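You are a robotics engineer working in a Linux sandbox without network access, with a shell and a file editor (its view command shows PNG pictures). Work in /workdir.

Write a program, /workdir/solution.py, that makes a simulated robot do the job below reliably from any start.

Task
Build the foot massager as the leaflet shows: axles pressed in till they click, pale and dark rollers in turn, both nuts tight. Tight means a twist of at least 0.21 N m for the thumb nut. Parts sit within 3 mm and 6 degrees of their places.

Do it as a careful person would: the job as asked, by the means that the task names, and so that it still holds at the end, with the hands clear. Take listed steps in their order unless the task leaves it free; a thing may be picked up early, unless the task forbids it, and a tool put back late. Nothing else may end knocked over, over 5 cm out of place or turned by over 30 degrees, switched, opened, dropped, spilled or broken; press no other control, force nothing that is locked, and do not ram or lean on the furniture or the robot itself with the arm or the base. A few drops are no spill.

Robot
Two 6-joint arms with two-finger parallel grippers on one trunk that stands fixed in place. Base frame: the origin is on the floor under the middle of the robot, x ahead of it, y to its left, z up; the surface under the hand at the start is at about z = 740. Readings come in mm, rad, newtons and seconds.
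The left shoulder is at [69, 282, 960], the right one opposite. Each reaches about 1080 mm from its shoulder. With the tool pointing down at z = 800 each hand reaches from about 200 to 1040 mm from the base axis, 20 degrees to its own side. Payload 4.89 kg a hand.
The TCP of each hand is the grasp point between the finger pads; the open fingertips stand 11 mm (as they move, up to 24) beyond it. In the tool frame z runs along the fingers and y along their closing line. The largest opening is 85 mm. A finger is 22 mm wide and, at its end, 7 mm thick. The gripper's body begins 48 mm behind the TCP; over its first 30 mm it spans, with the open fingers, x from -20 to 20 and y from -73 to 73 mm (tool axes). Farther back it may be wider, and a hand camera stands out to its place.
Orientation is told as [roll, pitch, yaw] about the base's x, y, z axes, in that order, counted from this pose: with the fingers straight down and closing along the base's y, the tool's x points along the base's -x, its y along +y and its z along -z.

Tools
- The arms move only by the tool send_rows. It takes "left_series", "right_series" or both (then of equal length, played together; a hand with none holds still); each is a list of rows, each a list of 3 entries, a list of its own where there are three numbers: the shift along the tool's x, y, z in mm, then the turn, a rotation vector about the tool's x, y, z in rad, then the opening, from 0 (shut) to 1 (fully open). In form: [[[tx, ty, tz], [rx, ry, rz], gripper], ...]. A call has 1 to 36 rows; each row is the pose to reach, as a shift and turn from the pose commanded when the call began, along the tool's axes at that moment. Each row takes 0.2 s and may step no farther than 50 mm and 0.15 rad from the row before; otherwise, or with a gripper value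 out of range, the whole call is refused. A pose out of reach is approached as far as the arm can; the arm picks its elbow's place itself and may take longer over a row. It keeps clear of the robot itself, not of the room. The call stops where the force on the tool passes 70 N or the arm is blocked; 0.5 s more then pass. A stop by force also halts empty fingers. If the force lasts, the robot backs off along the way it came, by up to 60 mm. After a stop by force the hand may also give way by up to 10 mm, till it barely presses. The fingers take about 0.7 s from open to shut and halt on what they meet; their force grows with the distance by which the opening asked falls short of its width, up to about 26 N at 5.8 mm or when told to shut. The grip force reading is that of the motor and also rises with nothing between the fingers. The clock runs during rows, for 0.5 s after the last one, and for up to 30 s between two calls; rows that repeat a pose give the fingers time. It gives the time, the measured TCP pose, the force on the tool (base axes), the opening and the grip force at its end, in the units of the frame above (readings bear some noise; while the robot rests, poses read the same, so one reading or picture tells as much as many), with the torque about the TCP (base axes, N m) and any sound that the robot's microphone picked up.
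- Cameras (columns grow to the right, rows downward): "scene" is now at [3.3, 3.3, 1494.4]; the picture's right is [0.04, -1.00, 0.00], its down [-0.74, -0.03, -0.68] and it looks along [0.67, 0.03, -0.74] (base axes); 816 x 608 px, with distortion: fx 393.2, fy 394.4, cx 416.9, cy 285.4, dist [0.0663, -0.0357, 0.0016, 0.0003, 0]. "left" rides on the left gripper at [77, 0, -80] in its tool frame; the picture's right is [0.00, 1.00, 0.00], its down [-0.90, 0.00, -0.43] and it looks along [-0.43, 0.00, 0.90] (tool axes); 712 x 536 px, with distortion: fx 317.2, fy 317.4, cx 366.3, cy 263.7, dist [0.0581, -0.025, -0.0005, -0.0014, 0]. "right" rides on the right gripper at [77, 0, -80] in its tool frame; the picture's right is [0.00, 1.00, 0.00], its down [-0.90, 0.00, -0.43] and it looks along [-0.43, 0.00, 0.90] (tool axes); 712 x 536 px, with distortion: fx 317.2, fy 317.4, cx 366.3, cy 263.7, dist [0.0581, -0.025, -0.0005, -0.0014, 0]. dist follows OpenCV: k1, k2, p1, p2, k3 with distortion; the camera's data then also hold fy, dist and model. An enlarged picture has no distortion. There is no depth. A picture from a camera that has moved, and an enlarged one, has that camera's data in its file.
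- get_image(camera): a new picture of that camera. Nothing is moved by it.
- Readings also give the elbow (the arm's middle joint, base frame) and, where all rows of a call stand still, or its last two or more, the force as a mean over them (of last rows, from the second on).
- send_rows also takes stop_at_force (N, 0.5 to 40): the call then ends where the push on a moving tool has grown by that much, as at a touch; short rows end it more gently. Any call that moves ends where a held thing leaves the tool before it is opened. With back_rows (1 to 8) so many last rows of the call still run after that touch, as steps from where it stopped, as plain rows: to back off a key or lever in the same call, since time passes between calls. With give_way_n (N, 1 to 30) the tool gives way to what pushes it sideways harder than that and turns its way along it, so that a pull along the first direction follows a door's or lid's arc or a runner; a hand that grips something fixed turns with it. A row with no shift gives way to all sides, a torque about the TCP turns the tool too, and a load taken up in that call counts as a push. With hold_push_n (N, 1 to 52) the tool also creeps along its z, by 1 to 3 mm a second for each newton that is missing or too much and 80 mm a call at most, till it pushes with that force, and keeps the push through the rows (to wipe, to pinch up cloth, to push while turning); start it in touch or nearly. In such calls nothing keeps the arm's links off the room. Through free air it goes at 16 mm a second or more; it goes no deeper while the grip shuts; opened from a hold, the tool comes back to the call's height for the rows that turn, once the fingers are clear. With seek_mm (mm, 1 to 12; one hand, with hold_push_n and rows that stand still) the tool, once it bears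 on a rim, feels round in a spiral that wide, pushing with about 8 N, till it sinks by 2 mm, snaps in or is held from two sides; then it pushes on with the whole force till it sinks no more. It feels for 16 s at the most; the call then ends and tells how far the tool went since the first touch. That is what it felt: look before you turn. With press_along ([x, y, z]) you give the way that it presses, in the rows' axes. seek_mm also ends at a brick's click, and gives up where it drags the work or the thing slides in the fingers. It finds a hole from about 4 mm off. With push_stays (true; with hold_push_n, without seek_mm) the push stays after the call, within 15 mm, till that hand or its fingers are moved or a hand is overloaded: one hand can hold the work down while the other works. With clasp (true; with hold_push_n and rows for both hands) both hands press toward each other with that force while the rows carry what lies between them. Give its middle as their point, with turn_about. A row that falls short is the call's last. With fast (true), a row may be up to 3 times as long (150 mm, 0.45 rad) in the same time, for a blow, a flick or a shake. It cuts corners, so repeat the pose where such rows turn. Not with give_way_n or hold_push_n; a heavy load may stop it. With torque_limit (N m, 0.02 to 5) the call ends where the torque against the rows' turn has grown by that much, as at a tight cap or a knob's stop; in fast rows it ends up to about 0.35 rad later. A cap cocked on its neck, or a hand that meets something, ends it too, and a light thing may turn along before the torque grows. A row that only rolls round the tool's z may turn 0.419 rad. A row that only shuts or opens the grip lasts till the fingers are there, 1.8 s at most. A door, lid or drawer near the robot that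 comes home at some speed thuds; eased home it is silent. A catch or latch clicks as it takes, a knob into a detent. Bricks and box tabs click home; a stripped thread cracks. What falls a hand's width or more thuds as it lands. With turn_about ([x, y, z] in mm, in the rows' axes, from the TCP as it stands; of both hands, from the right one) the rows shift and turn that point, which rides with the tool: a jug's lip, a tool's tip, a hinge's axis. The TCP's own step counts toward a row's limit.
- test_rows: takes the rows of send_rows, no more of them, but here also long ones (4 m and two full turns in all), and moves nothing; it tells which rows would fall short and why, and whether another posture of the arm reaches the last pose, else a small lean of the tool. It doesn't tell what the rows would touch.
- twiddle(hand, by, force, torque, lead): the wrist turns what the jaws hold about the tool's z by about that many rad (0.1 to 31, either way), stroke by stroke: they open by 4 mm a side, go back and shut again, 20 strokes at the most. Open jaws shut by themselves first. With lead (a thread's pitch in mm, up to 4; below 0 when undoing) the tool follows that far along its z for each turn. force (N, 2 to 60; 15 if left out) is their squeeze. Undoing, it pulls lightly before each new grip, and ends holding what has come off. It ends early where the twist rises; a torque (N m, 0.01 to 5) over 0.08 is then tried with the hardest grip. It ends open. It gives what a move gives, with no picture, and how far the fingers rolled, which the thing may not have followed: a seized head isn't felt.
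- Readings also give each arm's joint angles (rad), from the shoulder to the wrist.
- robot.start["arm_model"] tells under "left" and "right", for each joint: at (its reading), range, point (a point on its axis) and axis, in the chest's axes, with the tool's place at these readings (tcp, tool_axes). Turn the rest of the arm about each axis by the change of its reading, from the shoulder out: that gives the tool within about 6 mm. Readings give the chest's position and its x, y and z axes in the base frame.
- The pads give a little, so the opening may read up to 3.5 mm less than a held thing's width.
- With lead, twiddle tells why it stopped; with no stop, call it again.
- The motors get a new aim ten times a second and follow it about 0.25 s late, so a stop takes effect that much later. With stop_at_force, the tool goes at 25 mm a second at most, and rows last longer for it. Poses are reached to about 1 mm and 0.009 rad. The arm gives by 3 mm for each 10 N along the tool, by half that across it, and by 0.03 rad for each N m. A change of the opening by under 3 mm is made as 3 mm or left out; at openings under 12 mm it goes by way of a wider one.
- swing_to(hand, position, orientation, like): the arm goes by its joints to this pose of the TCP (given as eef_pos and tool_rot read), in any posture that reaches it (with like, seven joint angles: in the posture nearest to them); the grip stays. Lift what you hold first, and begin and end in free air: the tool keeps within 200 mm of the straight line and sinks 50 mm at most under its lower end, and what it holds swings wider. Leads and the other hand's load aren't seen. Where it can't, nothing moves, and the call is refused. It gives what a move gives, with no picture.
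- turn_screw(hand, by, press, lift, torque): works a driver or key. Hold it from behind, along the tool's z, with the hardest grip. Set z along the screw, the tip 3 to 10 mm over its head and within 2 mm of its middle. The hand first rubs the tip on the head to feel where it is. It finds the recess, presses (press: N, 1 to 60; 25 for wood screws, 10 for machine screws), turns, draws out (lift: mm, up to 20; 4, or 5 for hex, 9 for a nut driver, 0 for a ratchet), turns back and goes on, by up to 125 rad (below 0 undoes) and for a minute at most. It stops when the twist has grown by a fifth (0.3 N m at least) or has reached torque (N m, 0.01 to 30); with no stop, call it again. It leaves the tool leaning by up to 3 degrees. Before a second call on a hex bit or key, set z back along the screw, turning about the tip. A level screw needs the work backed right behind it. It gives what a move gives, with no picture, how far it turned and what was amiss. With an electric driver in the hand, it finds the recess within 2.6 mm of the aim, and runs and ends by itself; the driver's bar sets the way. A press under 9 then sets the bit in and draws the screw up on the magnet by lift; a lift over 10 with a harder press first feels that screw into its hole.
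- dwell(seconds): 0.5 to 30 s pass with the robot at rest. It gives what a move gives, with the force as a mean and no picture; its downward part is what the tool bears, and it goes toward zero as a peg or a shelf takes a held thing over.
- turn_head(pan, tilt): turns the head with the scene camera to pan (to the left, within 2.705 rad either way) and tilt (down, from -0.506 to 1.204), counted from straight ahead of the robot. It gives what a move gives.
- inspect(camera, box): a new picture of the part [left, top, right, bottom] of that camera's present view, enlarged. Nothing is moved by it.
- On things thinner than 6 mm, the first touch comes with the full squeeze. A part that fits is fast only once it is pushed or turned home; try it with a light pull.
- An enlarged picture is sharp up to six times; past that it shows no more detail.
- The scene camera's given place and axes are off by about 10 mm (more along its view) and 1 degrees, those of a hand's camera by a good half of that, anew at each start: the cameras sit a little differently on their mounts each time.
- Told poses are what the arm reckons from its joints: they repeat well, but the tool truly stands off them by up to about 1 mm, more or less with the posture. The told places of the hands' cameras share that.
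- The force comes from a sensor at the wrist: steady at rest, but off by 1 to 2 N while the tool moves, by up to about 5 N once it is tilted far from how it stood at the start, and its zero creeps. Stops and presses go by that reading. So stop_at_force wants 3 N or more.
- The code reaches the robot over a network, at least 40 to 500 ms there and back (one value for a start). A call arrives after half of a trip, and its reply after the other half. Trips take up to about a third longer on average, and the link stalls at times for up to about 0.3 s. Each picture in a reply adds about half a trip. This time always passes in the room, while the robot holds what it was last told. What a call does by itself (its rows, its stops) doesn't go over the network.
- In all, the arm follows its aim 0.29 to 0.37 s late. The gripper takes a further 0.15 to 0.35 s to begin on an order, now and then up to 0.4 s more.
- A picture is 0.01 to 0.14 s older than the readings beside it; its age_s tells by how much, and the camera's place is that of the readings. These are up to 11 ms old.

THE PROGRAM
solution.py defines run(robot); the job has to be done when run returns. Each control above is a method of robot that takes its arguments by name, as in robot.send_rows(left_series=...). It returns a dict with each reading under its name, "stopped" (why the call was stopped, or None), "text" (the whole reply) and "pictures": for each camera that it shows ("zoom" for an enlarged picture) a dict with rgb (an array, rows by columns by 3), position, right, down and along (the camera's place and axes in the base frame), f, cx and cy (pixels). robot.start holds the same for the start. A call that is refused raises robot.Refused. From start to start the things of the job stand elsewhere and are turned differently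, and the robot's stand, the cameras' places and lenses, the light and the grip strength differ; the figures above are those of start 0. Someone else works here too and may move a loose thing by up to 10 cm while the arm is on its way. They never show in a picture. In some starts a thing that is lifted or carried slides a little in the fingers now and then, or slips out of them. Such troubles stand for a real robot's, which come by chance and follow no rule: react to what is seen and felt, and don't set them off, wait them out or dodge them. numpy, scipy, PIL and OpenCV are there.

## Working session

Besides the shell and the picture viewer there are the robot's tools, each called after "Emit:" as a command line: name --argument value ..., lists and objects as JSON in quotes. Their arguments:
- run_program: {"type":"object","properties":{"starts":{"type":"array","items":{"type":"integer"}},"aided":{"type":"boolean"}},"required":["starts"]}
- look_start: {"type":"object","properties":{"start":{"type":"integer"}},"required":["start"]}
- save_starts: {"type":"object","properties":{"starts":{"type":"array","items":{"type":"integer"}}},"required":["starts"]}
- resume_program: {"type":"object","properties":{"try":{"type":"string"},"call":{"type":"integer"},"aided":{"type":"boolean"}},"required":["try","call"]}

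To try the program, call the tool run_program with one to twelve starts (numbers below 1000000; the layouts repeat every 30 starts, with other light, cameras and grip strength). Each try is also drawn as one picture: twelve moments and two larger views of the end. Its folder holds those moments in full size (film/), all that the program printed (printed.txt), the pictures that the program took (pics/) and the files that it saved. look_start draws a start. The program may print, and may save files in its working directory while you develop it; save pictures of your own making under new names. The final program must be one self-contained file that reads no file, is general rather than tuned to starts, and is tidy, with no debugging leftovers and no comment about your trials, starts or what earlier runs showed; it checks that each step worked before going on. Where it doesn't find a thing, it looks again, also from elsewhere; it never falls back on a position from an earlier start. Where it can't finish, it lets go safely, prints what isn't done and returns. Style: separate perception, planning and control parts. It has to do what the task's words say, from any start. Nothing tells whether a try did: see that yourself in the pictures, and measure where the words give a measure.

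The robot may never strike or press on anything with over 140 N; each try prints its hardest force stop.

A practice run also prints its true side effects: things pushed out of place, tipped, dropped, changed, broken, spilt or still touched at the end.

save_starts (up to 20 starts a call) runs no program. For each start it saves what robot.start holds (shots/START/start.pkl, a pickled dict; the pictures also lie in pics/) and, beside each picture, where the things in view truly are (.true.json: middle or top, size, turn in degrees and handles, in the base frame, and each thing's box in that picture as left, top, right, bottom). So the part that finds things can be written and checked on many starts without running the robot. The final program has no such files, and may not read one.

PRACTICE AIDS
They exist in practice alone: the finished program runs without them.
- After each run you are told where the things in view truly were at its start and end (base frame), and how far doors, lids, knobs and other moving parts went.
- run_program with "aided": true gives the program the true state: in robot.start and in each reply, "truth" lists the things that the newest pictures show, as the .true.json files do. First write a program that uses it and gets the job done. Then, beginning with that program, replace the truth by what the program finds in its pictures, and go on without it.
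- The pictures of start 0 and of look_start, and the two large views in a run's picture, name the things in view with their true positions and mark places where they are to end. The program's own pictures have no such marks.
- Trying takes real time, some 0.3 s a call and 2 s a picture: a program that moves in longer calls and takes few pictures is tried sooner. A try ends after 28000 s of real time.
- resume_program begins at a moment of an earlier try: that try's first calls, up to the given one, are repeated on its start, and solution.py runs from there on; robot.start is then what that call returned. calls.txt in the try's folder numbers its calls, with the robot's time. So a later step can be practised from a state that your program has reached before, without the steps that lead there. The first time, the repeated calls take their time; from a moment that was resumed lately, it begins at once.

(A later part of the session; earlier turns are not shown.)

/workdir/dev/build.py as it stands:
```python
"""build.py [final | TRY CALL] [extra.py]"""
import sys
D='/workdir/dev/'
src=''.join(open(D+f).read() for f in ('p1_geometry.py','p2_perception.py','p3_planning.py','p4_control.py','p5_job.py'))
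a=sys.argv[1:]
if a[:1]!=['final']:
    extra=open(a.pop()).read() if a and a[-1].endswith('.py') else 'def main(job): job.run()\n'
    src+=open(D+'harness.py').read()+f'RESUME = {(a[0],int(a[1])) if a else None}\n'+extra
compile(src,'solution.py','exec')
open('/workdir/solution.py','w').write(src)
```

Emit:
resume_program --try "022_start15" --call 101

```text
start 15: the program ran to its end; ended at 372 s after 41 calls; force stops 0; side effects: none; picture: runs/027_start15/film.png
truly, at the start (base frame, mm): rod rail middle [704.0, -7.0, 816.0], turned -96.0 degrees; pale roller middle [584.0, 357.0, 760.0], turned 79.0 degrees; dark roller middle [680.0, -235.0, 760.0], turned -90.0 degrees; pale roller middle [578.0, -216.0, 760.0], turned -36.0 degrees; dark roller middle [707.0, 358.0, 760.0], turned 74.0 degrees; pale roller middle [603.0, 288.0, 760.0], turned -91.0 degrees; dark roller middle [751.0, -328.0, 760.0], turned -167.0 degrees; pale roller middle [602.0, -315.0, 760.0], turned -90.0 degrees; dark roller middle [705.0, 280.0, 760.0], turned -174.0 degrees; pale roller middle [572.0, 183.0, 760.0], turned 45.0 degrees; dark roller middle [680.0, -395.0, 760.0], turned -90.0 degrees; pale roller middle [602.0, -417.0, 760.0], turned -61.0 degrees; dark roller middle [706.0, 206.0, 760.0], turned 18.0 degrees; spacer sleeve middle [760.0, -220.0, 799.0], turned -90.0 degrees; spacer sleeve middle [760.0, -280.0, 799.0], turned -90.0 degrees; drilled rail middle [581.0, 2.0, 749.0], turned -110.0 degrees
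truly, at the end (base frame, mm): rod rail middle [705.0, -7.0, 816.0], turned -96.0 degrees; dark roller middle [680.0, -235.0, 760.0], turned -90.0 degrees; pale roller middle [578.0, -216.0, 760.0], turned -36.0 degrees; dark roller middle [707.0, 358.0, 760.0], turned 74.0 degrees; dark roller middle [751.0, -328.0, 760.0], turned -167.0 degrees; pale roller middle [602.0, -315.0, 760.0], turned -90.0 degrees; dark roller middle [680.0, -395.0, 760.0], turned -90.0 degrees; pale roller middle [602.0, -417.0, 760.0], turned -61.0 degrees; dark roller middle [706.0, 206.0, 760.0], turned 18.0 degrees; spacer sleeve middle [760.0, -220.0, 799.0], turned -90.0 degrees; spacer sleeve middle [760.0, -280.0, 799.0], turned -90.0 degrees; drilled rail middle [581.0, 2.0, 749.0], turned -110.0 degrees; axle middle [710.0, 45.0, 809.0], turned -4.0 degrees; axle middle [705.0, -7.0, 809.0], turned 174.0 degrees; axle middle [700.0, -59.0, 809.0], turned -173.0 degrees; thumb nut middle [829.0, -386.0, 750.0], turned 173.0 degrees
secured 3
```

```bash
cd /workdir; tail -42 runs/027_start15/log.txt | cut -c1-200
```

```text
  #118 313.5 send l n8  [860.3, 394.6, 951.1] [-0.002, 0.611, 1.756] F [1.2, -1.0, 0.7] M -0.1 w 26.0 0.2  
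  #119 320.8 send l n31 {'stop_at_force': 6.0} [860.9, 394.5, 805.5] [-0.002, 0.611, 1.756] F [0.8, -0.5, 0.4] M -0.07 w 26.0 0.0  
  #120 look d[ 0.02  1.42 -0.04] r[ 1.89 -1.31 -2.01]
    confirm_part 0.4s axle [875.18 317.81 749.8 ] t90 d[-0.94  1.62 -1.02] r[-5.57 -1.06 -0.75]
  #121 323.4 send l n2  [861.1, 387.5, 793.2] [0.0, 0.618, 1.758] F [0.9, -0.3, 0.9] M -0.08 w 26.0 0.1  
  #122 325.9 send l n7 {'stop_at_force': 6.0} [864.3, 370.2, 768.3] [0.0, 0.618, 1.758] F [1.0, -0.4, 0.8] M -0.1 w 26.0 0.0  
  #123 327.9 send l n1  [864.3, 370.3, 768.3] [0.0, 0.62, 1.758] F [0.8, -0.1, 0.8] M -0.07 w 11.7 42.4  
    plan_placements 0.1s (-0.36 0 6.6) (-0.10 0 6.9) (0.17 0 8.1)
    plan_placements 0.1s (-0.36 0 6.6) (-0.10 0 6.9) (0.17 0 8.1)
  #125 339.0 send l n36  [751.7, 141.1, 996.6] [-0.66, -0.506, 0.438] F [-0.2, 1.3, 1.3] M -0.14 w 11.7 42.7  
  #126 341.8 send l n8  [704.8, 46.9, 996.5] [0.0, -0.96, -0.356] F [-0.6, 1.4, 1.0] M -0.17 w 11.7 42.8  
  #127 347.1 send l n21 {'stop_at_force': 6.0} [705.6, 46.8, 900.0] [-0.002, -0.96, -0.355] F [-0.4, 1.2, 1.4] M -0.14 w 11.7 43.0  
  #128 look d[-0.69 -0.18  0.64] r[-0.24  0.62  0.91]
    locate_held 0.5s s0.86 v0.90 d[1.29 0.13 6.02] r[  4.33 -13.08  -6.18] grip [33.28  0.13 52.05]
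    track_level 0.1s 4 s0.89 v0.93
    track_level 0.1s 110 s0.89 v0.93
    track_assembly 0.3s d[ 0.37 -0.21  0.35] r[-0.67  0.11 -1.9 ] at [704.91  -6.29 757.07]
  #130 350.7 send l n2  [702.6, 46.7, 903.9] [0.009, -0.948, -0.363] F [-0.3, 1.1, 1.0] M -0.15 w 11.7 42.9  
  #131 look d[-0.66 -0.41 -0.73] r[-1.84 -0.92  0.81]
    locate_held 0.6s s0.89 v0.89 d[-0.07  0.04  0.05] r[-0.25  1.68  0.35] grip [33.21  0.17 52.09]
    track_level 0.1s 4 s0.85 v0.93
    track_level 0.2s 110 s0.85 v0.93
    track_assembly 0.3s d[-0.04 -0.08 -0.38] r[-0.02  0.03 -0.08] at [704.87  -6.36 756.69]
  #133 354.3 send l n2  [690.0, 53.1, 884.6] [0.009, -0.948, -0.363] F [-0.4, 1.2, 1.7] M -0.14 w 11.7 42.4  
  #134 356.9 send l n10 {'stop_at_force': 7.0} [690.5, 53.0, 874.8] [0.009, -0.953, -0.363] F [0.0, 0.9, 3.0] M -0.15 w 11.7 42.9 stopped in row 8 (left hand): TOUCH 
  #135 look d[-0.22 -0.04 -0.16] r[-2.52 -2.28  0.88]
    locate_held 0.6s s0.91 v0.87 d[-0.14  0.3  -2.34] r[-0.74 21.4   1.06] grip [33.07  0.47 49.75]
    track_level 0.1s 4 s0.84 v0.92
    track_level 0.1s 110 s0.84 v0.92
    track_assembly 0.3s d[0.15 0.16 0.17] r[-0.53  0.37 -0.71] at [705.02  -6.2  756.85]
    foot [84.21  0.11 84.69] off [ 1.6  -1.75 -0.07]
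  #137 360.7 send l n2  [693.4, 50.4, 883.7] [0.009, -0.948, -0.363] F [-0.2, 0.9, 0.6] M -0.13 w 11.7 43.0  
  #138 363.8 send l n10 {'stop_at_force': 7.0} [693.1, 50.7, 865.0] [0.009, -0.953, -0.365] F [-1.0, 1.2, 5.5] M -0.13 w 11.7 42.8  
  #139 366.5 send l n8 {'stop_at_force': 30.0} [692.7, 50.8, 861.7] [0.011, -0.981, -0.365] F [-1.6, 1.7, 25.4] M -0.08 w 11.7 42.0  {'heard': 'snap'}
  #140 369.1 send l n1  [691.7, 51.2, 861.7] [0.009, -0.985, -0.363] F [-0.5, 1.0, 1.4] M -0.12 w 20.5 0.1  
  #141 370.8 send l n3  [658.6, 63.5, 876.2] [0.009, -0.948, -0.361] F [-0.5, 0.9, 1.3] M -0.13 w 20.5 0.0  
  #142 look d[-0.03 -0.1  -0.32] r[-1.75  0.21  1.64]
    track_level 0.4s 4 s0.84 v0.97
    track_level 0.2s 110 s0.84 v0.97
    track_assembly 0.6s d[ 0.58 -0.48 -0.33] r[-0.1  -0.73 -3.89] at [705.6   -6.68 756.53]
    seated_match 0.0s left axle s0.88 v1.00 c1.00 d[ 0.57 -0.16 -0.46]
== END rss 184 cpu 11.149436322
```

```bash
cd /workdir; ls runs/020_start19 runs/020_start19/pics | head -30; sed -n 1,6p runs/020_start19/calls.txt | cut -c1-600; sed -n 100,104p runs/020_start19/calls.txt | cut -c1-600; cat runs/020_start19/pics/$(ls runs/020_start19/pics | grep json | sed -n 10p) | head -c 900; df -h /workdir | tail -1
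```

```text
runs/020_start19:
calls.txt
film
film.png
log.txt
pics
printed.txt
solution.py
state

runs/020_start19/pics:
000_left.json
000_left.png
000_right.json
000_right.png
000_scene.json
000_scene.png
006_right.json
006_right.png
008_right.json
008_right.png
011_right.json
011_right.png
015_right.json
015_right.png
018_right.json
018_right.png
020_right.json
020_right.png
024_right.json
1 5.8 s send_rows
2 7.9 s send_rows
3 11.7 s send_rows
4 12.2 s get_image
5 15.5 s send_rows
6 16.1 s get_image
100 264.7 s send_rows
101 267.7 s send_rows
102 274.4 s send_rows
103 274.8 s get_image
104 277.0 s send_rows
{"position": [752.1, -513.8, 1090.0], "right": [-0.7827, 0.6224, -0.0017], "down": [0.5612, 0.707, 0.4304], "along": [0.2691, 0.3359, -0.9026], "f": 317.2, "cx": 366.3, "cy": 263.7, "fy": 317.4, "dist": [0.0581, -0.025, -0.0005, -0.0014, 0], "model": "radial", "age_s": 0.094}/dev/vda        252G  4.7G   77G   6% /
```

```bash
cd /workdir; python3 dev/build.py final; awk 'length>120' solution.py; python3 -m pyflakes solution.py 2>&1 | head; sed -n 1,60p solution.py; grep -n -i "trial\|start [0-9]\|earlier run\|debug\|open(\|pickle\|truth\|sleep" solution.py
```

```text
python3.13: No module named pyflakes
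"""Builds the foot massager as its leaflet shows.

Order of work: three axles, four layers of pale and dark rollers, two sleeves, the drilled rail, two nuts.
The file has five parts: geometry and part models, perception, planning, control, and the job itself.
Lengths are in mm, angles in rad, poses in the base frame unless a name says otherwise.
"""

from dataclasses import dataclass, field, replace
from functools import partial
from itertools import combinations, product

import cv2
import numpy as np
from scipy.optimize import least_squares
from scipy.spatial import cKDTree
from scipy.spatial.distance import cdist
from scipy.spatial.transform import Rotation

# ======================================================================================================
# Geometry and part models
# ======================================================================================================

X, Y, Z = np.eye(3)
POINTING_DOWN = np.diag([-1.0, 1.0, -1.0])


def turn(vector):
    return Rotation.from_rotvec(vector).as_matrix()


def turn_vector(matrix):
    return Rotation.from_matrix(matrix).as_rotvec()


def unit(vectors):
    return vectors / np.maximum(np.linalg.norm(vectors, axis=-1, keepdims=True), 1e-9)


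def angle_between(a, b):
    return float(np.arctan2(np.linalg.norm(np.cross(a, b)), a @ b))


def swing(a, b):
    """The shortest turn that takes the unit vector a to b."""
    axis = np.cross(a, b)
    return turn(unit(axis if np.linalg.norm(axis) > 1e-7 else np.cross(a, Y)) * angle_between(a, b))


def wrap(angle):
    return (angle + np.pi) % (2 * np.pi) - np.pi


def lattice(*axes):
    """All combinations of the given values, one to a row."""
    return np.stack(np.meshgrid(*axes, indexing="ij"), -1).reshape(-1, len(axes)).astype(float)


def span(half, step):
    """Evenly spaced values from -half to half, zero among them."""
    count = int(round(half / step))
```

```bash
cd /workdir; mkdir -p dev/bak5; cp dev/p[1-5]*.py dev/bak5/; python3 dev/build.py; tail -3 solution.py
```

```text
Job.find_foot = _foot2
RESUME = None
def main(job): job.run()
```

Emit:
run_program --starts '[20,21,22,23]' --aided false

```text
start 20: the program ran to its end; ended at 1483 s after 499 calls; force stops 0; side effects: none; picture: runs/028_start20/film.png
truly, at the start (base frame, mm): rod rail middle [710.0, -85.0, 816.0], turned -118.0 degrees; pale roller middle [561.0, 279.0, 760.0], turned 160.0 degrees; dark roller middle [630.0, -285.0, 760.0], turned -90.0 degrees; pale roller middle [570.0, -267.0, 760.0], turned 104.0 degrees; dark roller middle [669.0, 281.0, 760.0], turned 90.0 degrees; pale roller middle [565.0, 209.0, 760.0], turned -90.0 degrees; dark roller middle [600.0, -351.0, 760.0], turned 95.0 degrees; pale roller middle [529.0, -367.0, 760.0], turned -1.0 degrees; dark roller middle [643.0, 209.0, 760.0], turned -90.0 degrees; pale roller middle [538.0, 147.0, 760.0], turned 39.0 degrees; dark roller middle [650.0, -416.0, 760.0], turned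 7.0 degrees; pale roller middle [522.0, -442.0, 760.0], turned 129.0 degrees; dark roller middle [643.0, 129.0, 760.0], turned -90.0 degrees; spacer sleeve middle [710.0, -270.0, 799.0], turned -90.0 degrees; spacer sleeve middle [710.0, -330.0, 799.0], turned -90.0 degrees; drilled rail middle [549.0, -70.0, 749.0], turned -85.0 degrees
truly, at the end (base frame, mm): rod rail middle [713.0, -84.0, 816.0], turned -118.0 degrees; pale roller middle [713.0, -84.0, 797.0], turned 34.0 degrees; dark roller middle [689.0, -129.0, 845.0], turned -22.0 degrees; pale roller middle [689.0, -130.0, 821.0], turned 158.0 degrees; dark roller middle [738.0, -38.0, 797.0], turned 145.0 degrees; pale roller middle [739.0, -38.0, 773.0], turned 26.0 degrees; dark roller middle [739.0, -37.0, 845.0], turned 169.0 degrees; pale roller middle [739.0, -38.0, 821.0], turned 37.0 degrees; dark roller middle [689.0, -129.0, 797.0], turned 169.0 degrees; pale roller middle [689.0, -129.0, 773.0], turned -97.0 degrees; dark roller middle [714.0, -83.0, 821.0], turned 81.0 degrees; pale roller middle [714.0, -84.0, 845.0], turned -144.0 degrees; dark roller middle [714.0, -84.0, 773.0], turned 172.0 degrees; spacer sleeve middle [662.0, -179.0, 809.0], turned -27.0 degrees; spacer sleeve middle [765.0, 11.0, 809.0], turned -23.0 degrees; drilled rail middle [714.0, -84.0, 869.0], turned -118.0 degrees
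Setback: the dark roller is no longer where it was.
The foot massager is built and both nuts are tight.

start 21: the program ran to its end; ended at 1560 s after 534 calls; force stops 0; side effects: none; picture: runs/028_start21/film.png
truly, at the start (base frame, mm): rod rail middle [727.0, 121.0, 816.0], turned -75.0 degrees; pale roller middle [602.0, 518.0, 760.0], turned -59.0 degrees; dark roller middle [680.0, -85.0, 760.0], turned -90.0 degrees; pale roller middle [602.0, -85.0, 760.0], turned -90.0 degrees; dark roller middle [687.0, 503.0, 760.0], turned -85.0 degrees; pale roller middle [615.0, 417.0, 760.0], turned -85.0 degrees; dark roller middle [705.0, -154.0, 760.0], turned -76.0 degrees; pale roller middle [602.0, -165.0, 760.0], turned -90.0 degrees; dark roller middle [702.0, 436.0, 760.0], turned -100.0 degrees; pale roller middle [599.0, 332.0, 760.0], turned 131.0 degrees; dark roller middle [697.0, -241.0, 760.0], turned -65.0 degrees; pale roller middle [613.0, -271.0, 760.0], turned -138.0 degrees; dark roller middle [697.0, 324.0, 760.0], turned -163.0 degrees; spacer sleeve middle [760.0, -70.0, 799.0], turned -90.0 degrees; spacer sleeve middle [760.0, -130.0, 799.0], turned -90.0 degrees; drilled rail middle [588.0, 128.0, 749.0], turned 87.0 degrees
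truly, at the end (base frame, mm): rod rail middle [729.0, 124.0, 816.0], turned -75.0 degrees; pale roller middle [728.0, 124.0, 797.0], turned -158.0 degrees; dark roller middle [729.0, 124.0, 821.0], turned -3.0 degrees; pale roller middle [742.0, 74.0, 821.0], turned -3.0 degrees; dark roller middle [715.0, 174.0, 797.0], turned 176.0 degrees; pale roller middle [714.0, 174.0, 773.0], turned 126.0 degrees; dark roller middle [742.0, 74.0, 845.0], turned 10.0 degrees; pale roller middle [715.0, 174.0, 821.0], turned 4.0 degrees; dark roller middle [743.0, 73.0, 797.0], turned -148.0 degrees; pale roller middle [742.0, 73.0, 773.0], turned 66.0 degrees; dark roller middle [714.0, 174.0, 845.0], turned 43.0 degrees; pale roller middle [728.0, 124.0, 845.0], turned -70.0 degrees; dark roller middle [729.0, 123.0, 773.0], turned 103.0 degrees; spacer sleeve middle [757.0, 20.0, 809.0], turned -15.0 degrees; spacer sleeve middle [700.0, 228.0, 809.0], turned -128.0 degrees; drilled rail middle [729.0, 124.0, 869.0], turned 106.0 degrees
Setback: the pale roller is not in the hand.
Setback: the pale roller is no longer where it was.
The foot massager is built and both nuts are tight.

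start 22: the program ran to its end; ended at 1430 s after 493 calls; force stops 0; side effects: none; picture: runs/028_start22/film.png
truly, at the start (base frame, mm): rod rail middle [685.0, -25.0, 816.0], turned 115.0 degrees; pale roller middle [559.0, 346.0, 760.0], turned -92.0 degrees; dark roller middle [630.0, -235.0, 760.0], turned -90.0 degrees; pale roller middle [523.0, -251.0, 760.0], turned -46.0 degrees; dark roller middle [649.0, 362.0, 760.0], turned 133.0 degrees; pale roller middle [556.0, 266.0, 760.0], turned -92.0 degrees; dark roller middle [657.0, -317.0, 760.0], turned -40.0 degrees; pale roller middle [552.0, -315.0, 760.0], turned -90.0 degrees; dark roller middle [641.0, 293.0, 760.0], turned -4.0 degrees; pale roller middle [542.0, 186.0, 760.0], turned 156.0 degrees; dark roller middle [630.0, -395.0, 760.0], turned -90.0 degrees; pale roller middle [542.0, -402.0, 760.0], turned -54.0 degrees; dark roller middle [630.0, 182.0, 760.0], turned -92.0 degrees; spacer sleeve middle [710.0, -220.0, 799.0], turned -90.0 degrees; spacer sleeve middle [710.0, -280.0, 799.0], turned -90.0 degrees; drilled rail middle [544.0, -33.0, 749.0], turned -92.0 degrees
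truly, at the end (base frame, mm): rod rail middle [686.0, -26.0, 816.0], turned 115.0 degrees; pale roller middle [687.0, -26.0, 797.0], turned -159.0 degrees; dark roller middle [687.0, -26.0, 821.0], turned -160.0 degrees; pale roller middle [709.0, -73.0, 821.0], turned -176.0 degrees; dark roller middle [665.0, 21.0, 797.0], turned 66.0 degrees; pale roller middle [665.0, 21.0, 773.0], turned -157.0 degrees; dark roller middle [709.0, -73.0, 845.0], turned -119.0 degrees; pale roller middle [664.0, 21.0, 821.0], turned 36.0 degrees; dark roller middle [709.0, -73.0, 797.0], turned -104.0 degrees; pale roller middle [709.0, -73.0, 773.0], turned 103.0 degrees; dark roller middle [664.0, 21.0, 845.0], turned 43.0 degrees; pale roller middle [686.0, -26.0, 845.0], turned -101.0 degrees; dark roller middle [686.0, -25.0, 773.0], turned -138.0 degrees; spacer sleeve middle [732.0, -123.0, 809.0], turned -157.0 degrees; spacer sleeve middle [641.0, 72.0, 809.0], turned 25.0 degrees; drilled rail middle [687.0, -27.0, 869.0], turned 115.0 degrees
Setback: the pale roller is no longer where it was.
The foot massager is built and both nuts are tight.

start 23: the program ran to its end; ended at 1455 s after 489 calls; force stops 0; side effects: none; picture: runs/028_start23/film.png
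truly, at the start (base frame, mm): rod rail middle [723.0, -19.0, 816.0], turned -94.0 degrees; pale roller middle [575.0, 345.0, 760.0], turned -80.0 degrees; dark roller middle [680.0, -235.0, 760.0], turned -90.0 degrees; pale roller middle [581.0, -214.0, 760.0], turned -170.0 degrees; dark roller middle [682.0, 341.0, 760.0], turned 102.0 degrees; pale roller middle [617.0, 267.0, 760.0], turned -78.0 degrees; dark roller middle [703.0, -309.0, 760.0], turned 104.0 degrees; pale roller middle [579.0, -317.0, 760.0], turned -98.0 degrees; dark roller middle [693.0, 283.0, 760.0], turned -78.0 degrees; pale roller middle [649.0, 205.0, 760.0], turned 167.0 degrees; dark roller middle [680.0, -395.0, 760.0], turned -90.0 degrees; pale roller middle [573.0, -400.0, 760.0], turned 96.0 degrees; dark roller middle [710.0, 205.0, 760.0], turned -78.0 degrees; spacer sleeve middle [760.0, -220.0, 799.0], turned -90.0 degrees; spacer sleeve middle [760.0, -280.0, 799.0], turned -90.0 degrees; drilled rail middle [576.0, -20.0, 749.0], turned -80.0 degrees
truly, at the end (base frame, mm): rod rail middle [723.0, -20.0, 816.0], turned -94.0 degrees; pale roller middle [723.0, -19.0, 797.0], turned 179.0 degrees; dark roller middle [723.0, -19.0, 821.0], turned -10.0 degrees; pale roller middle [719.0, -72.0, 821.0], turned -94.0 degrees; dark roller middle [726.0, 32.0, 797.0], turned 0.0 degrees; pale roller middle [726.0, 33.0, 773.0], turned -166.0 degrees; dark roller middle [719.0, -71.0, 845.0], turned 176.0 degrees; pale roller middle [727.0, 32.0, 821.0], turned -9.0 degrees; dark roller middle [719.0, -72.0, 797.0], turned -130.0 degrees; pale roller middle [719.0, -71.0, 773.0], turned 84.0 degrees; dark roller middle [726.0, 33.0, 845.0], turned 0.0 degrees; pale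 roller middle [723.0, -19.0, 845.0], turned -165.0 degrees; dark roller middle [723.0, -19.0, 773.0], turned -172.0 degrees; spacer sleeve middle [715.0, -128.0, 809.0], turned -17.0 degrees; spacer sleeve middle [730.0, 88.0, 809.0], turned -1.0 degrees; drilled rail middle [723.0, -19.0, 869.0], turned -94.0 degrees
The foot massager is built and both nuts are tight.
```

```bash
cd /workdir; for s in 20 21 22 23; do echo "--- $s"; grep -c snap runs/028_start$s/log.txt; grep -n "SETBACK\|ERROR\|thud\|crack\| test \|recover\|foot \|seek" runs/028_start$s/log.txt | cut -c1-230; grep "torque_limit" runs/028_start$s/log.txt | cut -c1-260; done
```

```text
--- 20
3
134:  #74 185.4 send l n3 {'hold_push_n': 8.0, 'seek_mm': 3.0, 'press_along': [0.0007326289180448987, 0.0010417873255091235, 0.9999991889666895]} [712.6, -80.6, 869.5] [0.007, -0.004, -2.077] F [-0.1, -0.6, 8.9] M 0.0 w 11.7 39.3 
391:!! SETBACK the dark roller is no longer where it was
392:== recover middle dark roller of layer 3 (call 228, t 526.1)
  #435 1156.1 send r n15 {'torque_limit': 0.27} [662.5, -179.3, 906.6] [-0.005, 0.002, -1.869] F [0.6, -0.1, -0.4] M -0.22 w 29.7 40.1 stopped in row 3 (right hand): the torque grew by the amount asked; the commanded pose is now the measured one 
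  #488 1463.6 send l n15 {'torque_limit': 0.27} [765.2, 12.2, 907.2] [0.0, 0.0, -1.876] F [1.0, 1.6, -0.7] M -0.31 w 29.7 39.9 stopped in row 3 (left hand): the torque grew by the amount asked; the commanded pose is now the measured one 
--- 21
3
254:!! SETBACK the pale roller is not in the hand
255:== recover left pale roller of layer 1 (call 145, t 329.8)
517:!! SETBACK the pale roller is no longer where it was
518:== recover middle pale roller of layer 4 (call 306, t 676.0)
  #455 1188.8 send r n15 {'torque_limit': 0.27} [756.4, 19.4, 907.3] [-0.002, 0.004, -0.148] F [0.0, 0.7, 0.1] M -0.2 w 29.6 28.5 stopped in row 3 (right hand): the torque grew by the amount asked; the commanded pose is now the measured one 
  #523 1535.5 send l n15 {'torque_limit': 0.27} [700.6, 227.6, 905.2] [0.003, -0.002, -0.3] F [-0.2, -0.6, 0.7] M 0.1 w 29.9 28.9 stopped in row 3 (left hand): the torque grew by the amount asked; the commanded pose is now the measured one 
--- 22
3
355:!! SETBACK the pale roller is no longer where it was
356:== recover right pale roller of layer 3 (call 211, t 447.2)
  #432 1119.6 send r n15 {'torque_limit': 0.27} [732.6, -123.2, 906.4] [0.001, 0.002, -0.232] F [0.1, 0.6, 1.0] M -0.2 w 29.6 31.8 stopped in row 3 (right hand): the torque grew by the amount asked; the commanded pose is now the measured one 
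  #482 1406.3 send l n15 {'torque_limit': 0.27} [641.6, 72.5, 907.6] [0.0, -0.004, -3.03] F [-0.4, -0.1, 0.4] M -0.21 w 29.6 31.6 stopped in row 3 (left hand): the torque grew by the amount asked; the commanded pose is now the measured one 
--- 23
3
  #414 1098.3 send r n15 {'torque_limit': 0.27} [715.8, -127.1, 907.4] [0.005, 0.002, -0.729] F [1.0, -1.0, 0.3] M -0.23 w 29.5 34.9 stopped in row 3 (right hand): the torque grew by the amount asked; the commanded pose is now the measured one 
  #478 1434.8 send l n15 {'torque_limit': 0.27} [730.4, 88.2, 907.2] [0.0, -0.009, -0.803] F [1.0, -0.4, -0.6] M -0.22 w 29.5 34.0 stopped in row 3 (left hand): the torque grew by the amount asked; the commanded pose is now the measured one 
```

View /workdir/runs/028_start21/film.png

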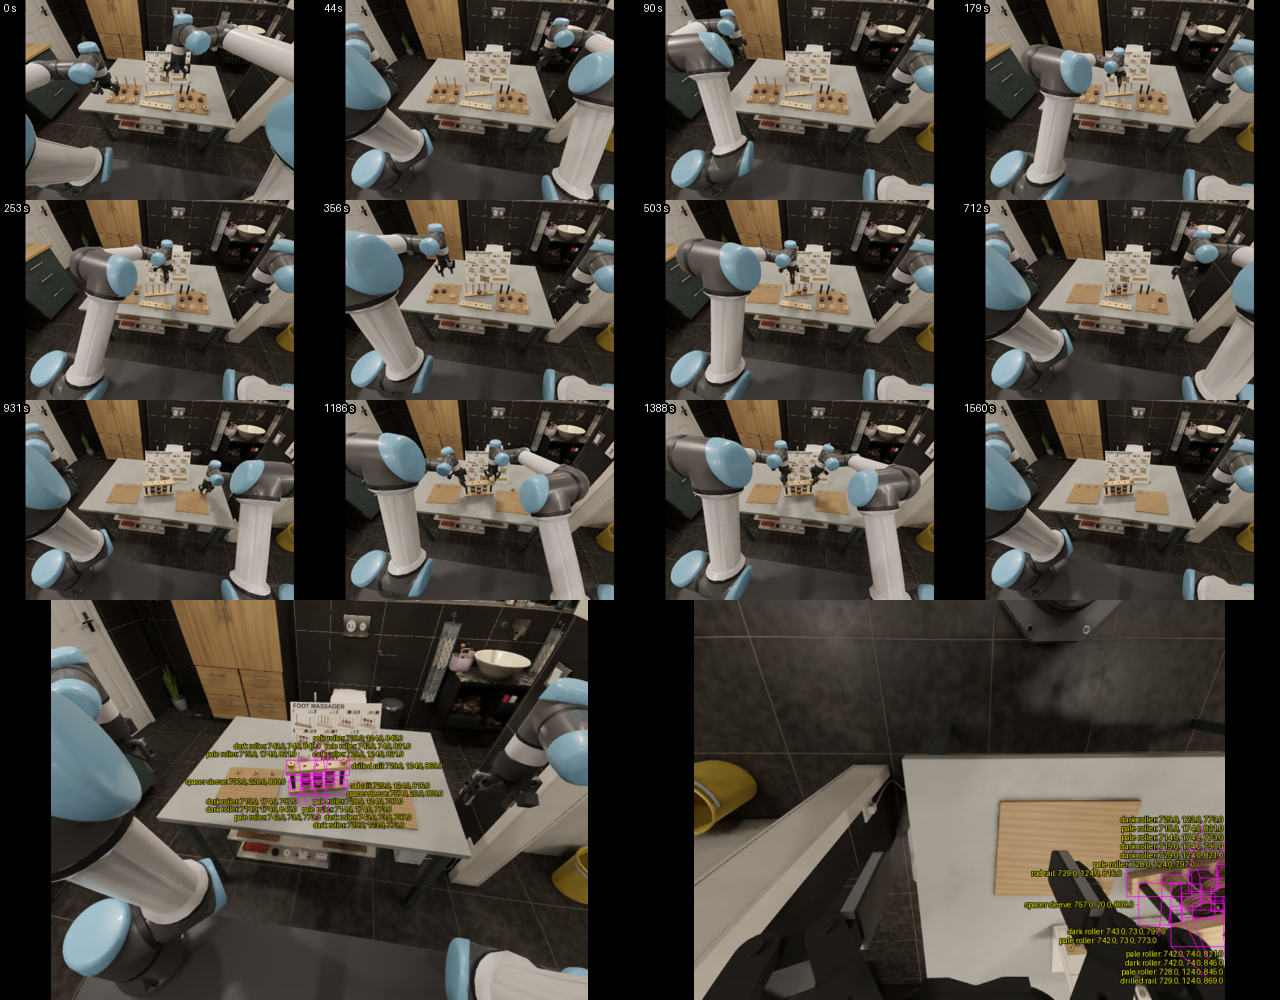

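```bash
cd /workdir; sed -n 243,275p runs/028_start21/log.txt | cut -c1-210; echo; tail -32 runs/028_start21/log.txt | cut -c1-330
```

```text
  #137 309.7 send l n3  [728.1, 121.4, 948.8] [-0.002, -0.002, -1.299] F [-0.2, -0.4, 0.4] M 0.02 w 49.9 0.1  
  #138 313.0 send l n13  [615.6, 416.6, 948.4] [0.002, 0.002, 0.344] F [0.2, -0.6, 0.2] M 0.02 w 55.9 0.1  
  #139 319.2 send l n27 {'stop_at_force': 6.0} [616.1, 416.2, 822.8] [0.002, 0.002, 0.342] F [-0.8, 0.2, -0.2] M 0.05 w 55.9 0.0  
  #140 look d[0.43 0.05 0.19] r[ 1.14  3.07 -1.77]
    confirm_part 0.1s pale roller [615.64 416.08 760.53] t0 d[-0.17  0.71 -0.64] r[0. 0. 0.]
  #141 320.6 send l n2  [616.0, 417.5, 807.3] [0.002, 0.002, 0.342] F [-0.3, -0.9, 0.5] M 0.06 w 55.9 0.0  
  #142 322.7 send l n7 {'stop_at_force': 6.0} [615.9, 417.5, 777.3] [0.002, 0.002, 0.342] F [-0.5, -0.6, 0.7] M 0.02 w 55.9 0.1  
  #143 324.9 send l n1  [615.9, 417.4, 777.4] [0.0, 0.0, 0.342] F [-0.6, -0.4, 0.6] M 0.0 w 40.0 28.0  
    plan_placements 0.4s (-1.30 37 16.7) (-1.04 37 16.8) (-1.56 37 17.1)
    plan_placements 0.4s (-1.30 37 16.7) (-1.04 37 16.8) (-1.56 37 17.1)
  #145 329.8 send l n23  [660.6, 303.8, 833.0] [0.004, -0.002, -0.339] F [-0.5, 0.1, -0.1] M 0.01 w 8.3 1.8 stopped in row 11 (left hand): the held thing left the tool; the commanded pose is now the measured on
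!! SETBACK the pale roller is not in the hand
== recover left pale roller of layer 1 (call 145, t 329.8)
  #146 331.1 send l n1  [660.4, 303.5, 833.2] [0.004, -0.002, -0.339] F [-0.6, -0.5, 0.4] M 0.01 w 16.9 0.0  
  #147 332.2 send l n2  [659.9, 303.3, 878.0] [0.004, -0.003, -0.339] F [-0.4, -0.3, 0.0] M 0.02 w 16.9 0.0  
  #148 334.0 send l n5  [659.4, 303.4, 1017.7] [0.004, -0.002, -0.339] F [-0.1, -0.3, -0.6] M 0.02 w 16.9 0.0  
  #149 336.1 send l n4  [714.6, 246.1, 1017.2] [0.002, 0.002, 0.0] F [-0.5, -0.1, 0.5] M 0.01 w 85.3 0.1  
  #150 look d[-0.61 -0.49 -0.37] r[2.24 3.19 0.43]
  #151 339.1 send l n10  [834.2, 416.6, 1027.9] [0.0, -0.002, 0.0] F [0.0, -1.0, 0.4] M 0.0 w 85.3 0.1  
  #152 look d[-0.94 -0.01  0.59] r[ 0.58 -1.56  0.56]
  #153 341.6 send l n8  [805.5, 566.7, 1028.1] [0.002, -0.002, -0.902] F [-0.1, -0.5, 0.4] M 0.02 w 85.3 0.2  
  #154 343.6 send l n6 {'stop_at_force': 6.0} [805.5, 566.2, 1007.4] [0.002, -0.002, -0.902] F [-0.8, -0.7, 0.5] M 0.02 w 85.3 0.0  
  #155 look d[ 0.63 -0.23 -0.07] r[-1.03 -1.94 -2.34]
  #156 346.2 send l n8  [685.3, 556.1, 1007.2] [0.001, -0.005, -0.003] F [0.0, -0.3, -0.4] M 0.03 w 85.3 0.1  
  #157 look d[ 0.57 -0.28 -0.26] r[ 0.44 -3.06 -4.01]
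    track_level 0.3s 4 s0.68 v1.00
    track_level 0.2s 110 s0.68 v1.00
    track_assembly 0.6s d[-0.01 -0.14  0.5 ] r[ 0.69 -0.96 -0.29] at [728.35 120.66 757.71]
    seated_match 0.0s left pale roller of layer 1 s0.24 v1.00 c0.72 d[-0.06 -0.6   0.25]
    find_rail 1.4s s0.99 v0.92 [588.74 126.87 758.2 ]
    find_parts 1.2s dark roller up=True want 2: [([702.0, 435.0, 760.0], 0), ([686.0, 502.0, 760.0], 0)]
    find_parts 1.0s pale roller up=True want 2: [([647.0, 336.0, 761.0], 0), ([603.0, 517.0, 760.0], 0)]
== left pale roller of layer 1 (call 157, t 346.2)

  #510 1367.0 send l n2  [700.5, 228.6, 909.2] [0.0, -0.005, 0.115] F [0.2, -0.3, 1.3] M 0.02 w 47.6 0.0  
  #511 1387.5 twid l n0 {'by': 4.9, 'force': 15.0, 'torque': 0.32, 'lead': 1.25} [700.1, 227.8, 908.8] [-0.004, -0.005, -1.63] F [0.2, 0.0, 0.5] M 0.02 w 47.6 0.0  {'fingers rolled': 4.904, 'strokes': 3}
  #512 1388.7 send l n2  [699.1, 227.5, 909.0] [0.002, 0.004, -1.63] F [0.4, -0.2, 1.0] M 0.03 w 47.6 0.0  
  #513 1417.4 twid l n0 {'by': 4.9, 'force': 15.0, 'torque': 0.32, 'lead': 1.25} [699.7, 227.3, 908.0] [0.007, -0.004, -0.225] F [0.1, -0.3, 0.6] M 0.02 w 47.3 0.0  {'fingers rolled': 4.904, 'strokes': 3}
  #514 1418.5 send l n2  [700.4, 227.7, 908.3] [-0.002, -0.007, -0.225] F [-0.4, -0.4, 0.8] M 0.01 w 47.3 0.0  
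  #515 1438.5 twid l n0 {'by': 4.9, 'force': 15.0, 'torque': 0.32, 'lead': 1.25} [699.4, 227.4, 907.5] [-0.004, -0.005, -1.965] F [-0.2, -0.6, 1.4] M 0.02 w 47.3 0.0  {'fingers rolled': 4.904, 'strokes': 3}
  #516 1439.7 send l n2  [700.5, 227.7, 907.4] [0.005, 0.0, -1.965] F [0.0, -0.4, 1.1] M 0.02 w 47.3 0.2  
  #517 1468.5 twid l n0 {'by': 4.9, 'force': 15.0, 'torque': 0.32, 'lead': 1.25} [700.3, 227.8, 906.6] [0.0, -0.012, -0.553] F [0.1, 0.2, 0.9] M 0.02 w 45.2 0.1  {'fingers rolled': 4.904, 'strokes': 3}
  #518 1469.6 send l n2  [700.4, 227.9, 906.6] [0.001, 0.002, -0.553] F [0.5, -0.4, 0.6] M 0.0 w 45.2 0.1  
  #519 1489.9 twid l n0 {'by': 4.9, 'force': 15.0, 'torque': 0.32, 'lead': 1.25} [699.6, 227.7, 905.8] [0.006, 0.002, -2.3] F [0.1, -0.6, 0.6] M 0.03 w 45.2 0.2  {'fingers rolled': 4.904, 'strokes': 3}
  #520 1491.0 send l n2  [700.8, 227.6, 905.8] [-0.002, 0.009, -2.301] F [0.0, -0.9, 0.9] M 0.03 w 45.2 0.0  
  #521 1532.2 twid l n0 {'by': 4.9, 'force': 15.0, 'torque': 0.32, 'lead': 1.25} [700.6, 227.6, 905.1] [0.003, -0.002, -0.272] F [-0.5, -0.6, 1.0] M 0.01 w 45.5 0.0 it turns too hard, or the strokes slip, at about 0.28 N m {'fingers rolled': 3.718, 'strokes': 4}
  #522 1534.1 send l n1  [700.6, 227.6, 905.2] [0.003, -0.002, -0.269] F [-0.4, -0.3, 1.3] M 0.1 w 29.9 28.4  
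  #523 1535.5 send l n15 {'torque_limit': 0.27} [700.6, 227.6, 905.2] [0.003, -0.002, -0.3] F [-0.2, -0.6, 0.7] M 0.1 w 29.9 28.9 stopped in row 3 (left hand): the torque grew by the amount asked; the commanded pose is now the measured one 
  #524 1536.6 send l n1  [700.6, 227.6, 905.2] [0.003, -0.002, -0.3] F [-0.1, -0.5, 0.7] M 0.01 w 39.5 0.0  
  #525 1537.7 send l n2  [700.3, 227.8, 950.3] [0.003, -0.002, -0.298] F [0.0, 0.2, 0.5] M 0.0 w 39.5 0.0  
  #526 look d[-0.23 -0.05 -0.02] r[0.83 1.38 0.94]
    track_level 0.5s 4 s0.71 v0.81
    track_level 0.2s 110 s0.71 v0.81
    track_level 1.2s 20 s0.71 v0.81
    track_level 2.3s 120 s0.72 v0.81
    track_assembly 4.4s d[-0.42 -0.07 -0.29] r[-0.06  0.37 -2.61] at [728.97 123.47 757.25]
    seated_match 0.0s left nut s0.85 v1.00 c0.94 d[-0.08 -0.2   0.87]
  #527 1543.7 send r n1  [760.2, 10.8, 883.9] [0.002, -0.304, 1.845] F [1.0, -0.8, -0.2] M 0.03 w 61.6 0.0  
  #528 1544.8 send r n2  [764.4, -2.1, 926.8] [0.0, -0.304, 1.845] F [0.8, 0.0, -0.9] M 0.02 w 61.6 0.0  
  #529 1546.1 send r n1  [764.2, -2.1, 926.6] [0.002, -0.304, 1.845] F [0.7, -0.7, -1.1] M 0.02 w 70.7 0.0  
  #530 1547.2 send r n2  [768.1, -14.9, 970.1] [0.0, -0.304, 1.845] F [0.3, -0.3, 0.1] M 0.0 w 70.7 0.1  
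  #531 1551.1 send l n15  [462.1, 581.7, 1049.4] [0.004, -0.003, -0.016] F [0.2, -0.4, 0.5] M -0.01 w 39.5 0.2  
  #532 1552.9 send l n2  [449.6, 601.7, 1049.9] [0.002, -0.004, 0.002] F [0.1, -0.8, 0.9] M 0.01 w 85.3 0.2  
  #533 1557.7 send r n20  [467.3, -340.6, 1050.6] [0.017, 0.003, 0.096] F [0.8, 0.5, -1.0] M 0.0 w 70.7 0.0  
  #534 1559.5 send r n2  [450.6, -358.3, 1050.2] [0.002, 0.002, 0.0] F [0.6, 0.8, -1.0] M 0.02 w 85.3 0.0  
== END rss 366 cpu 232.653094526
```

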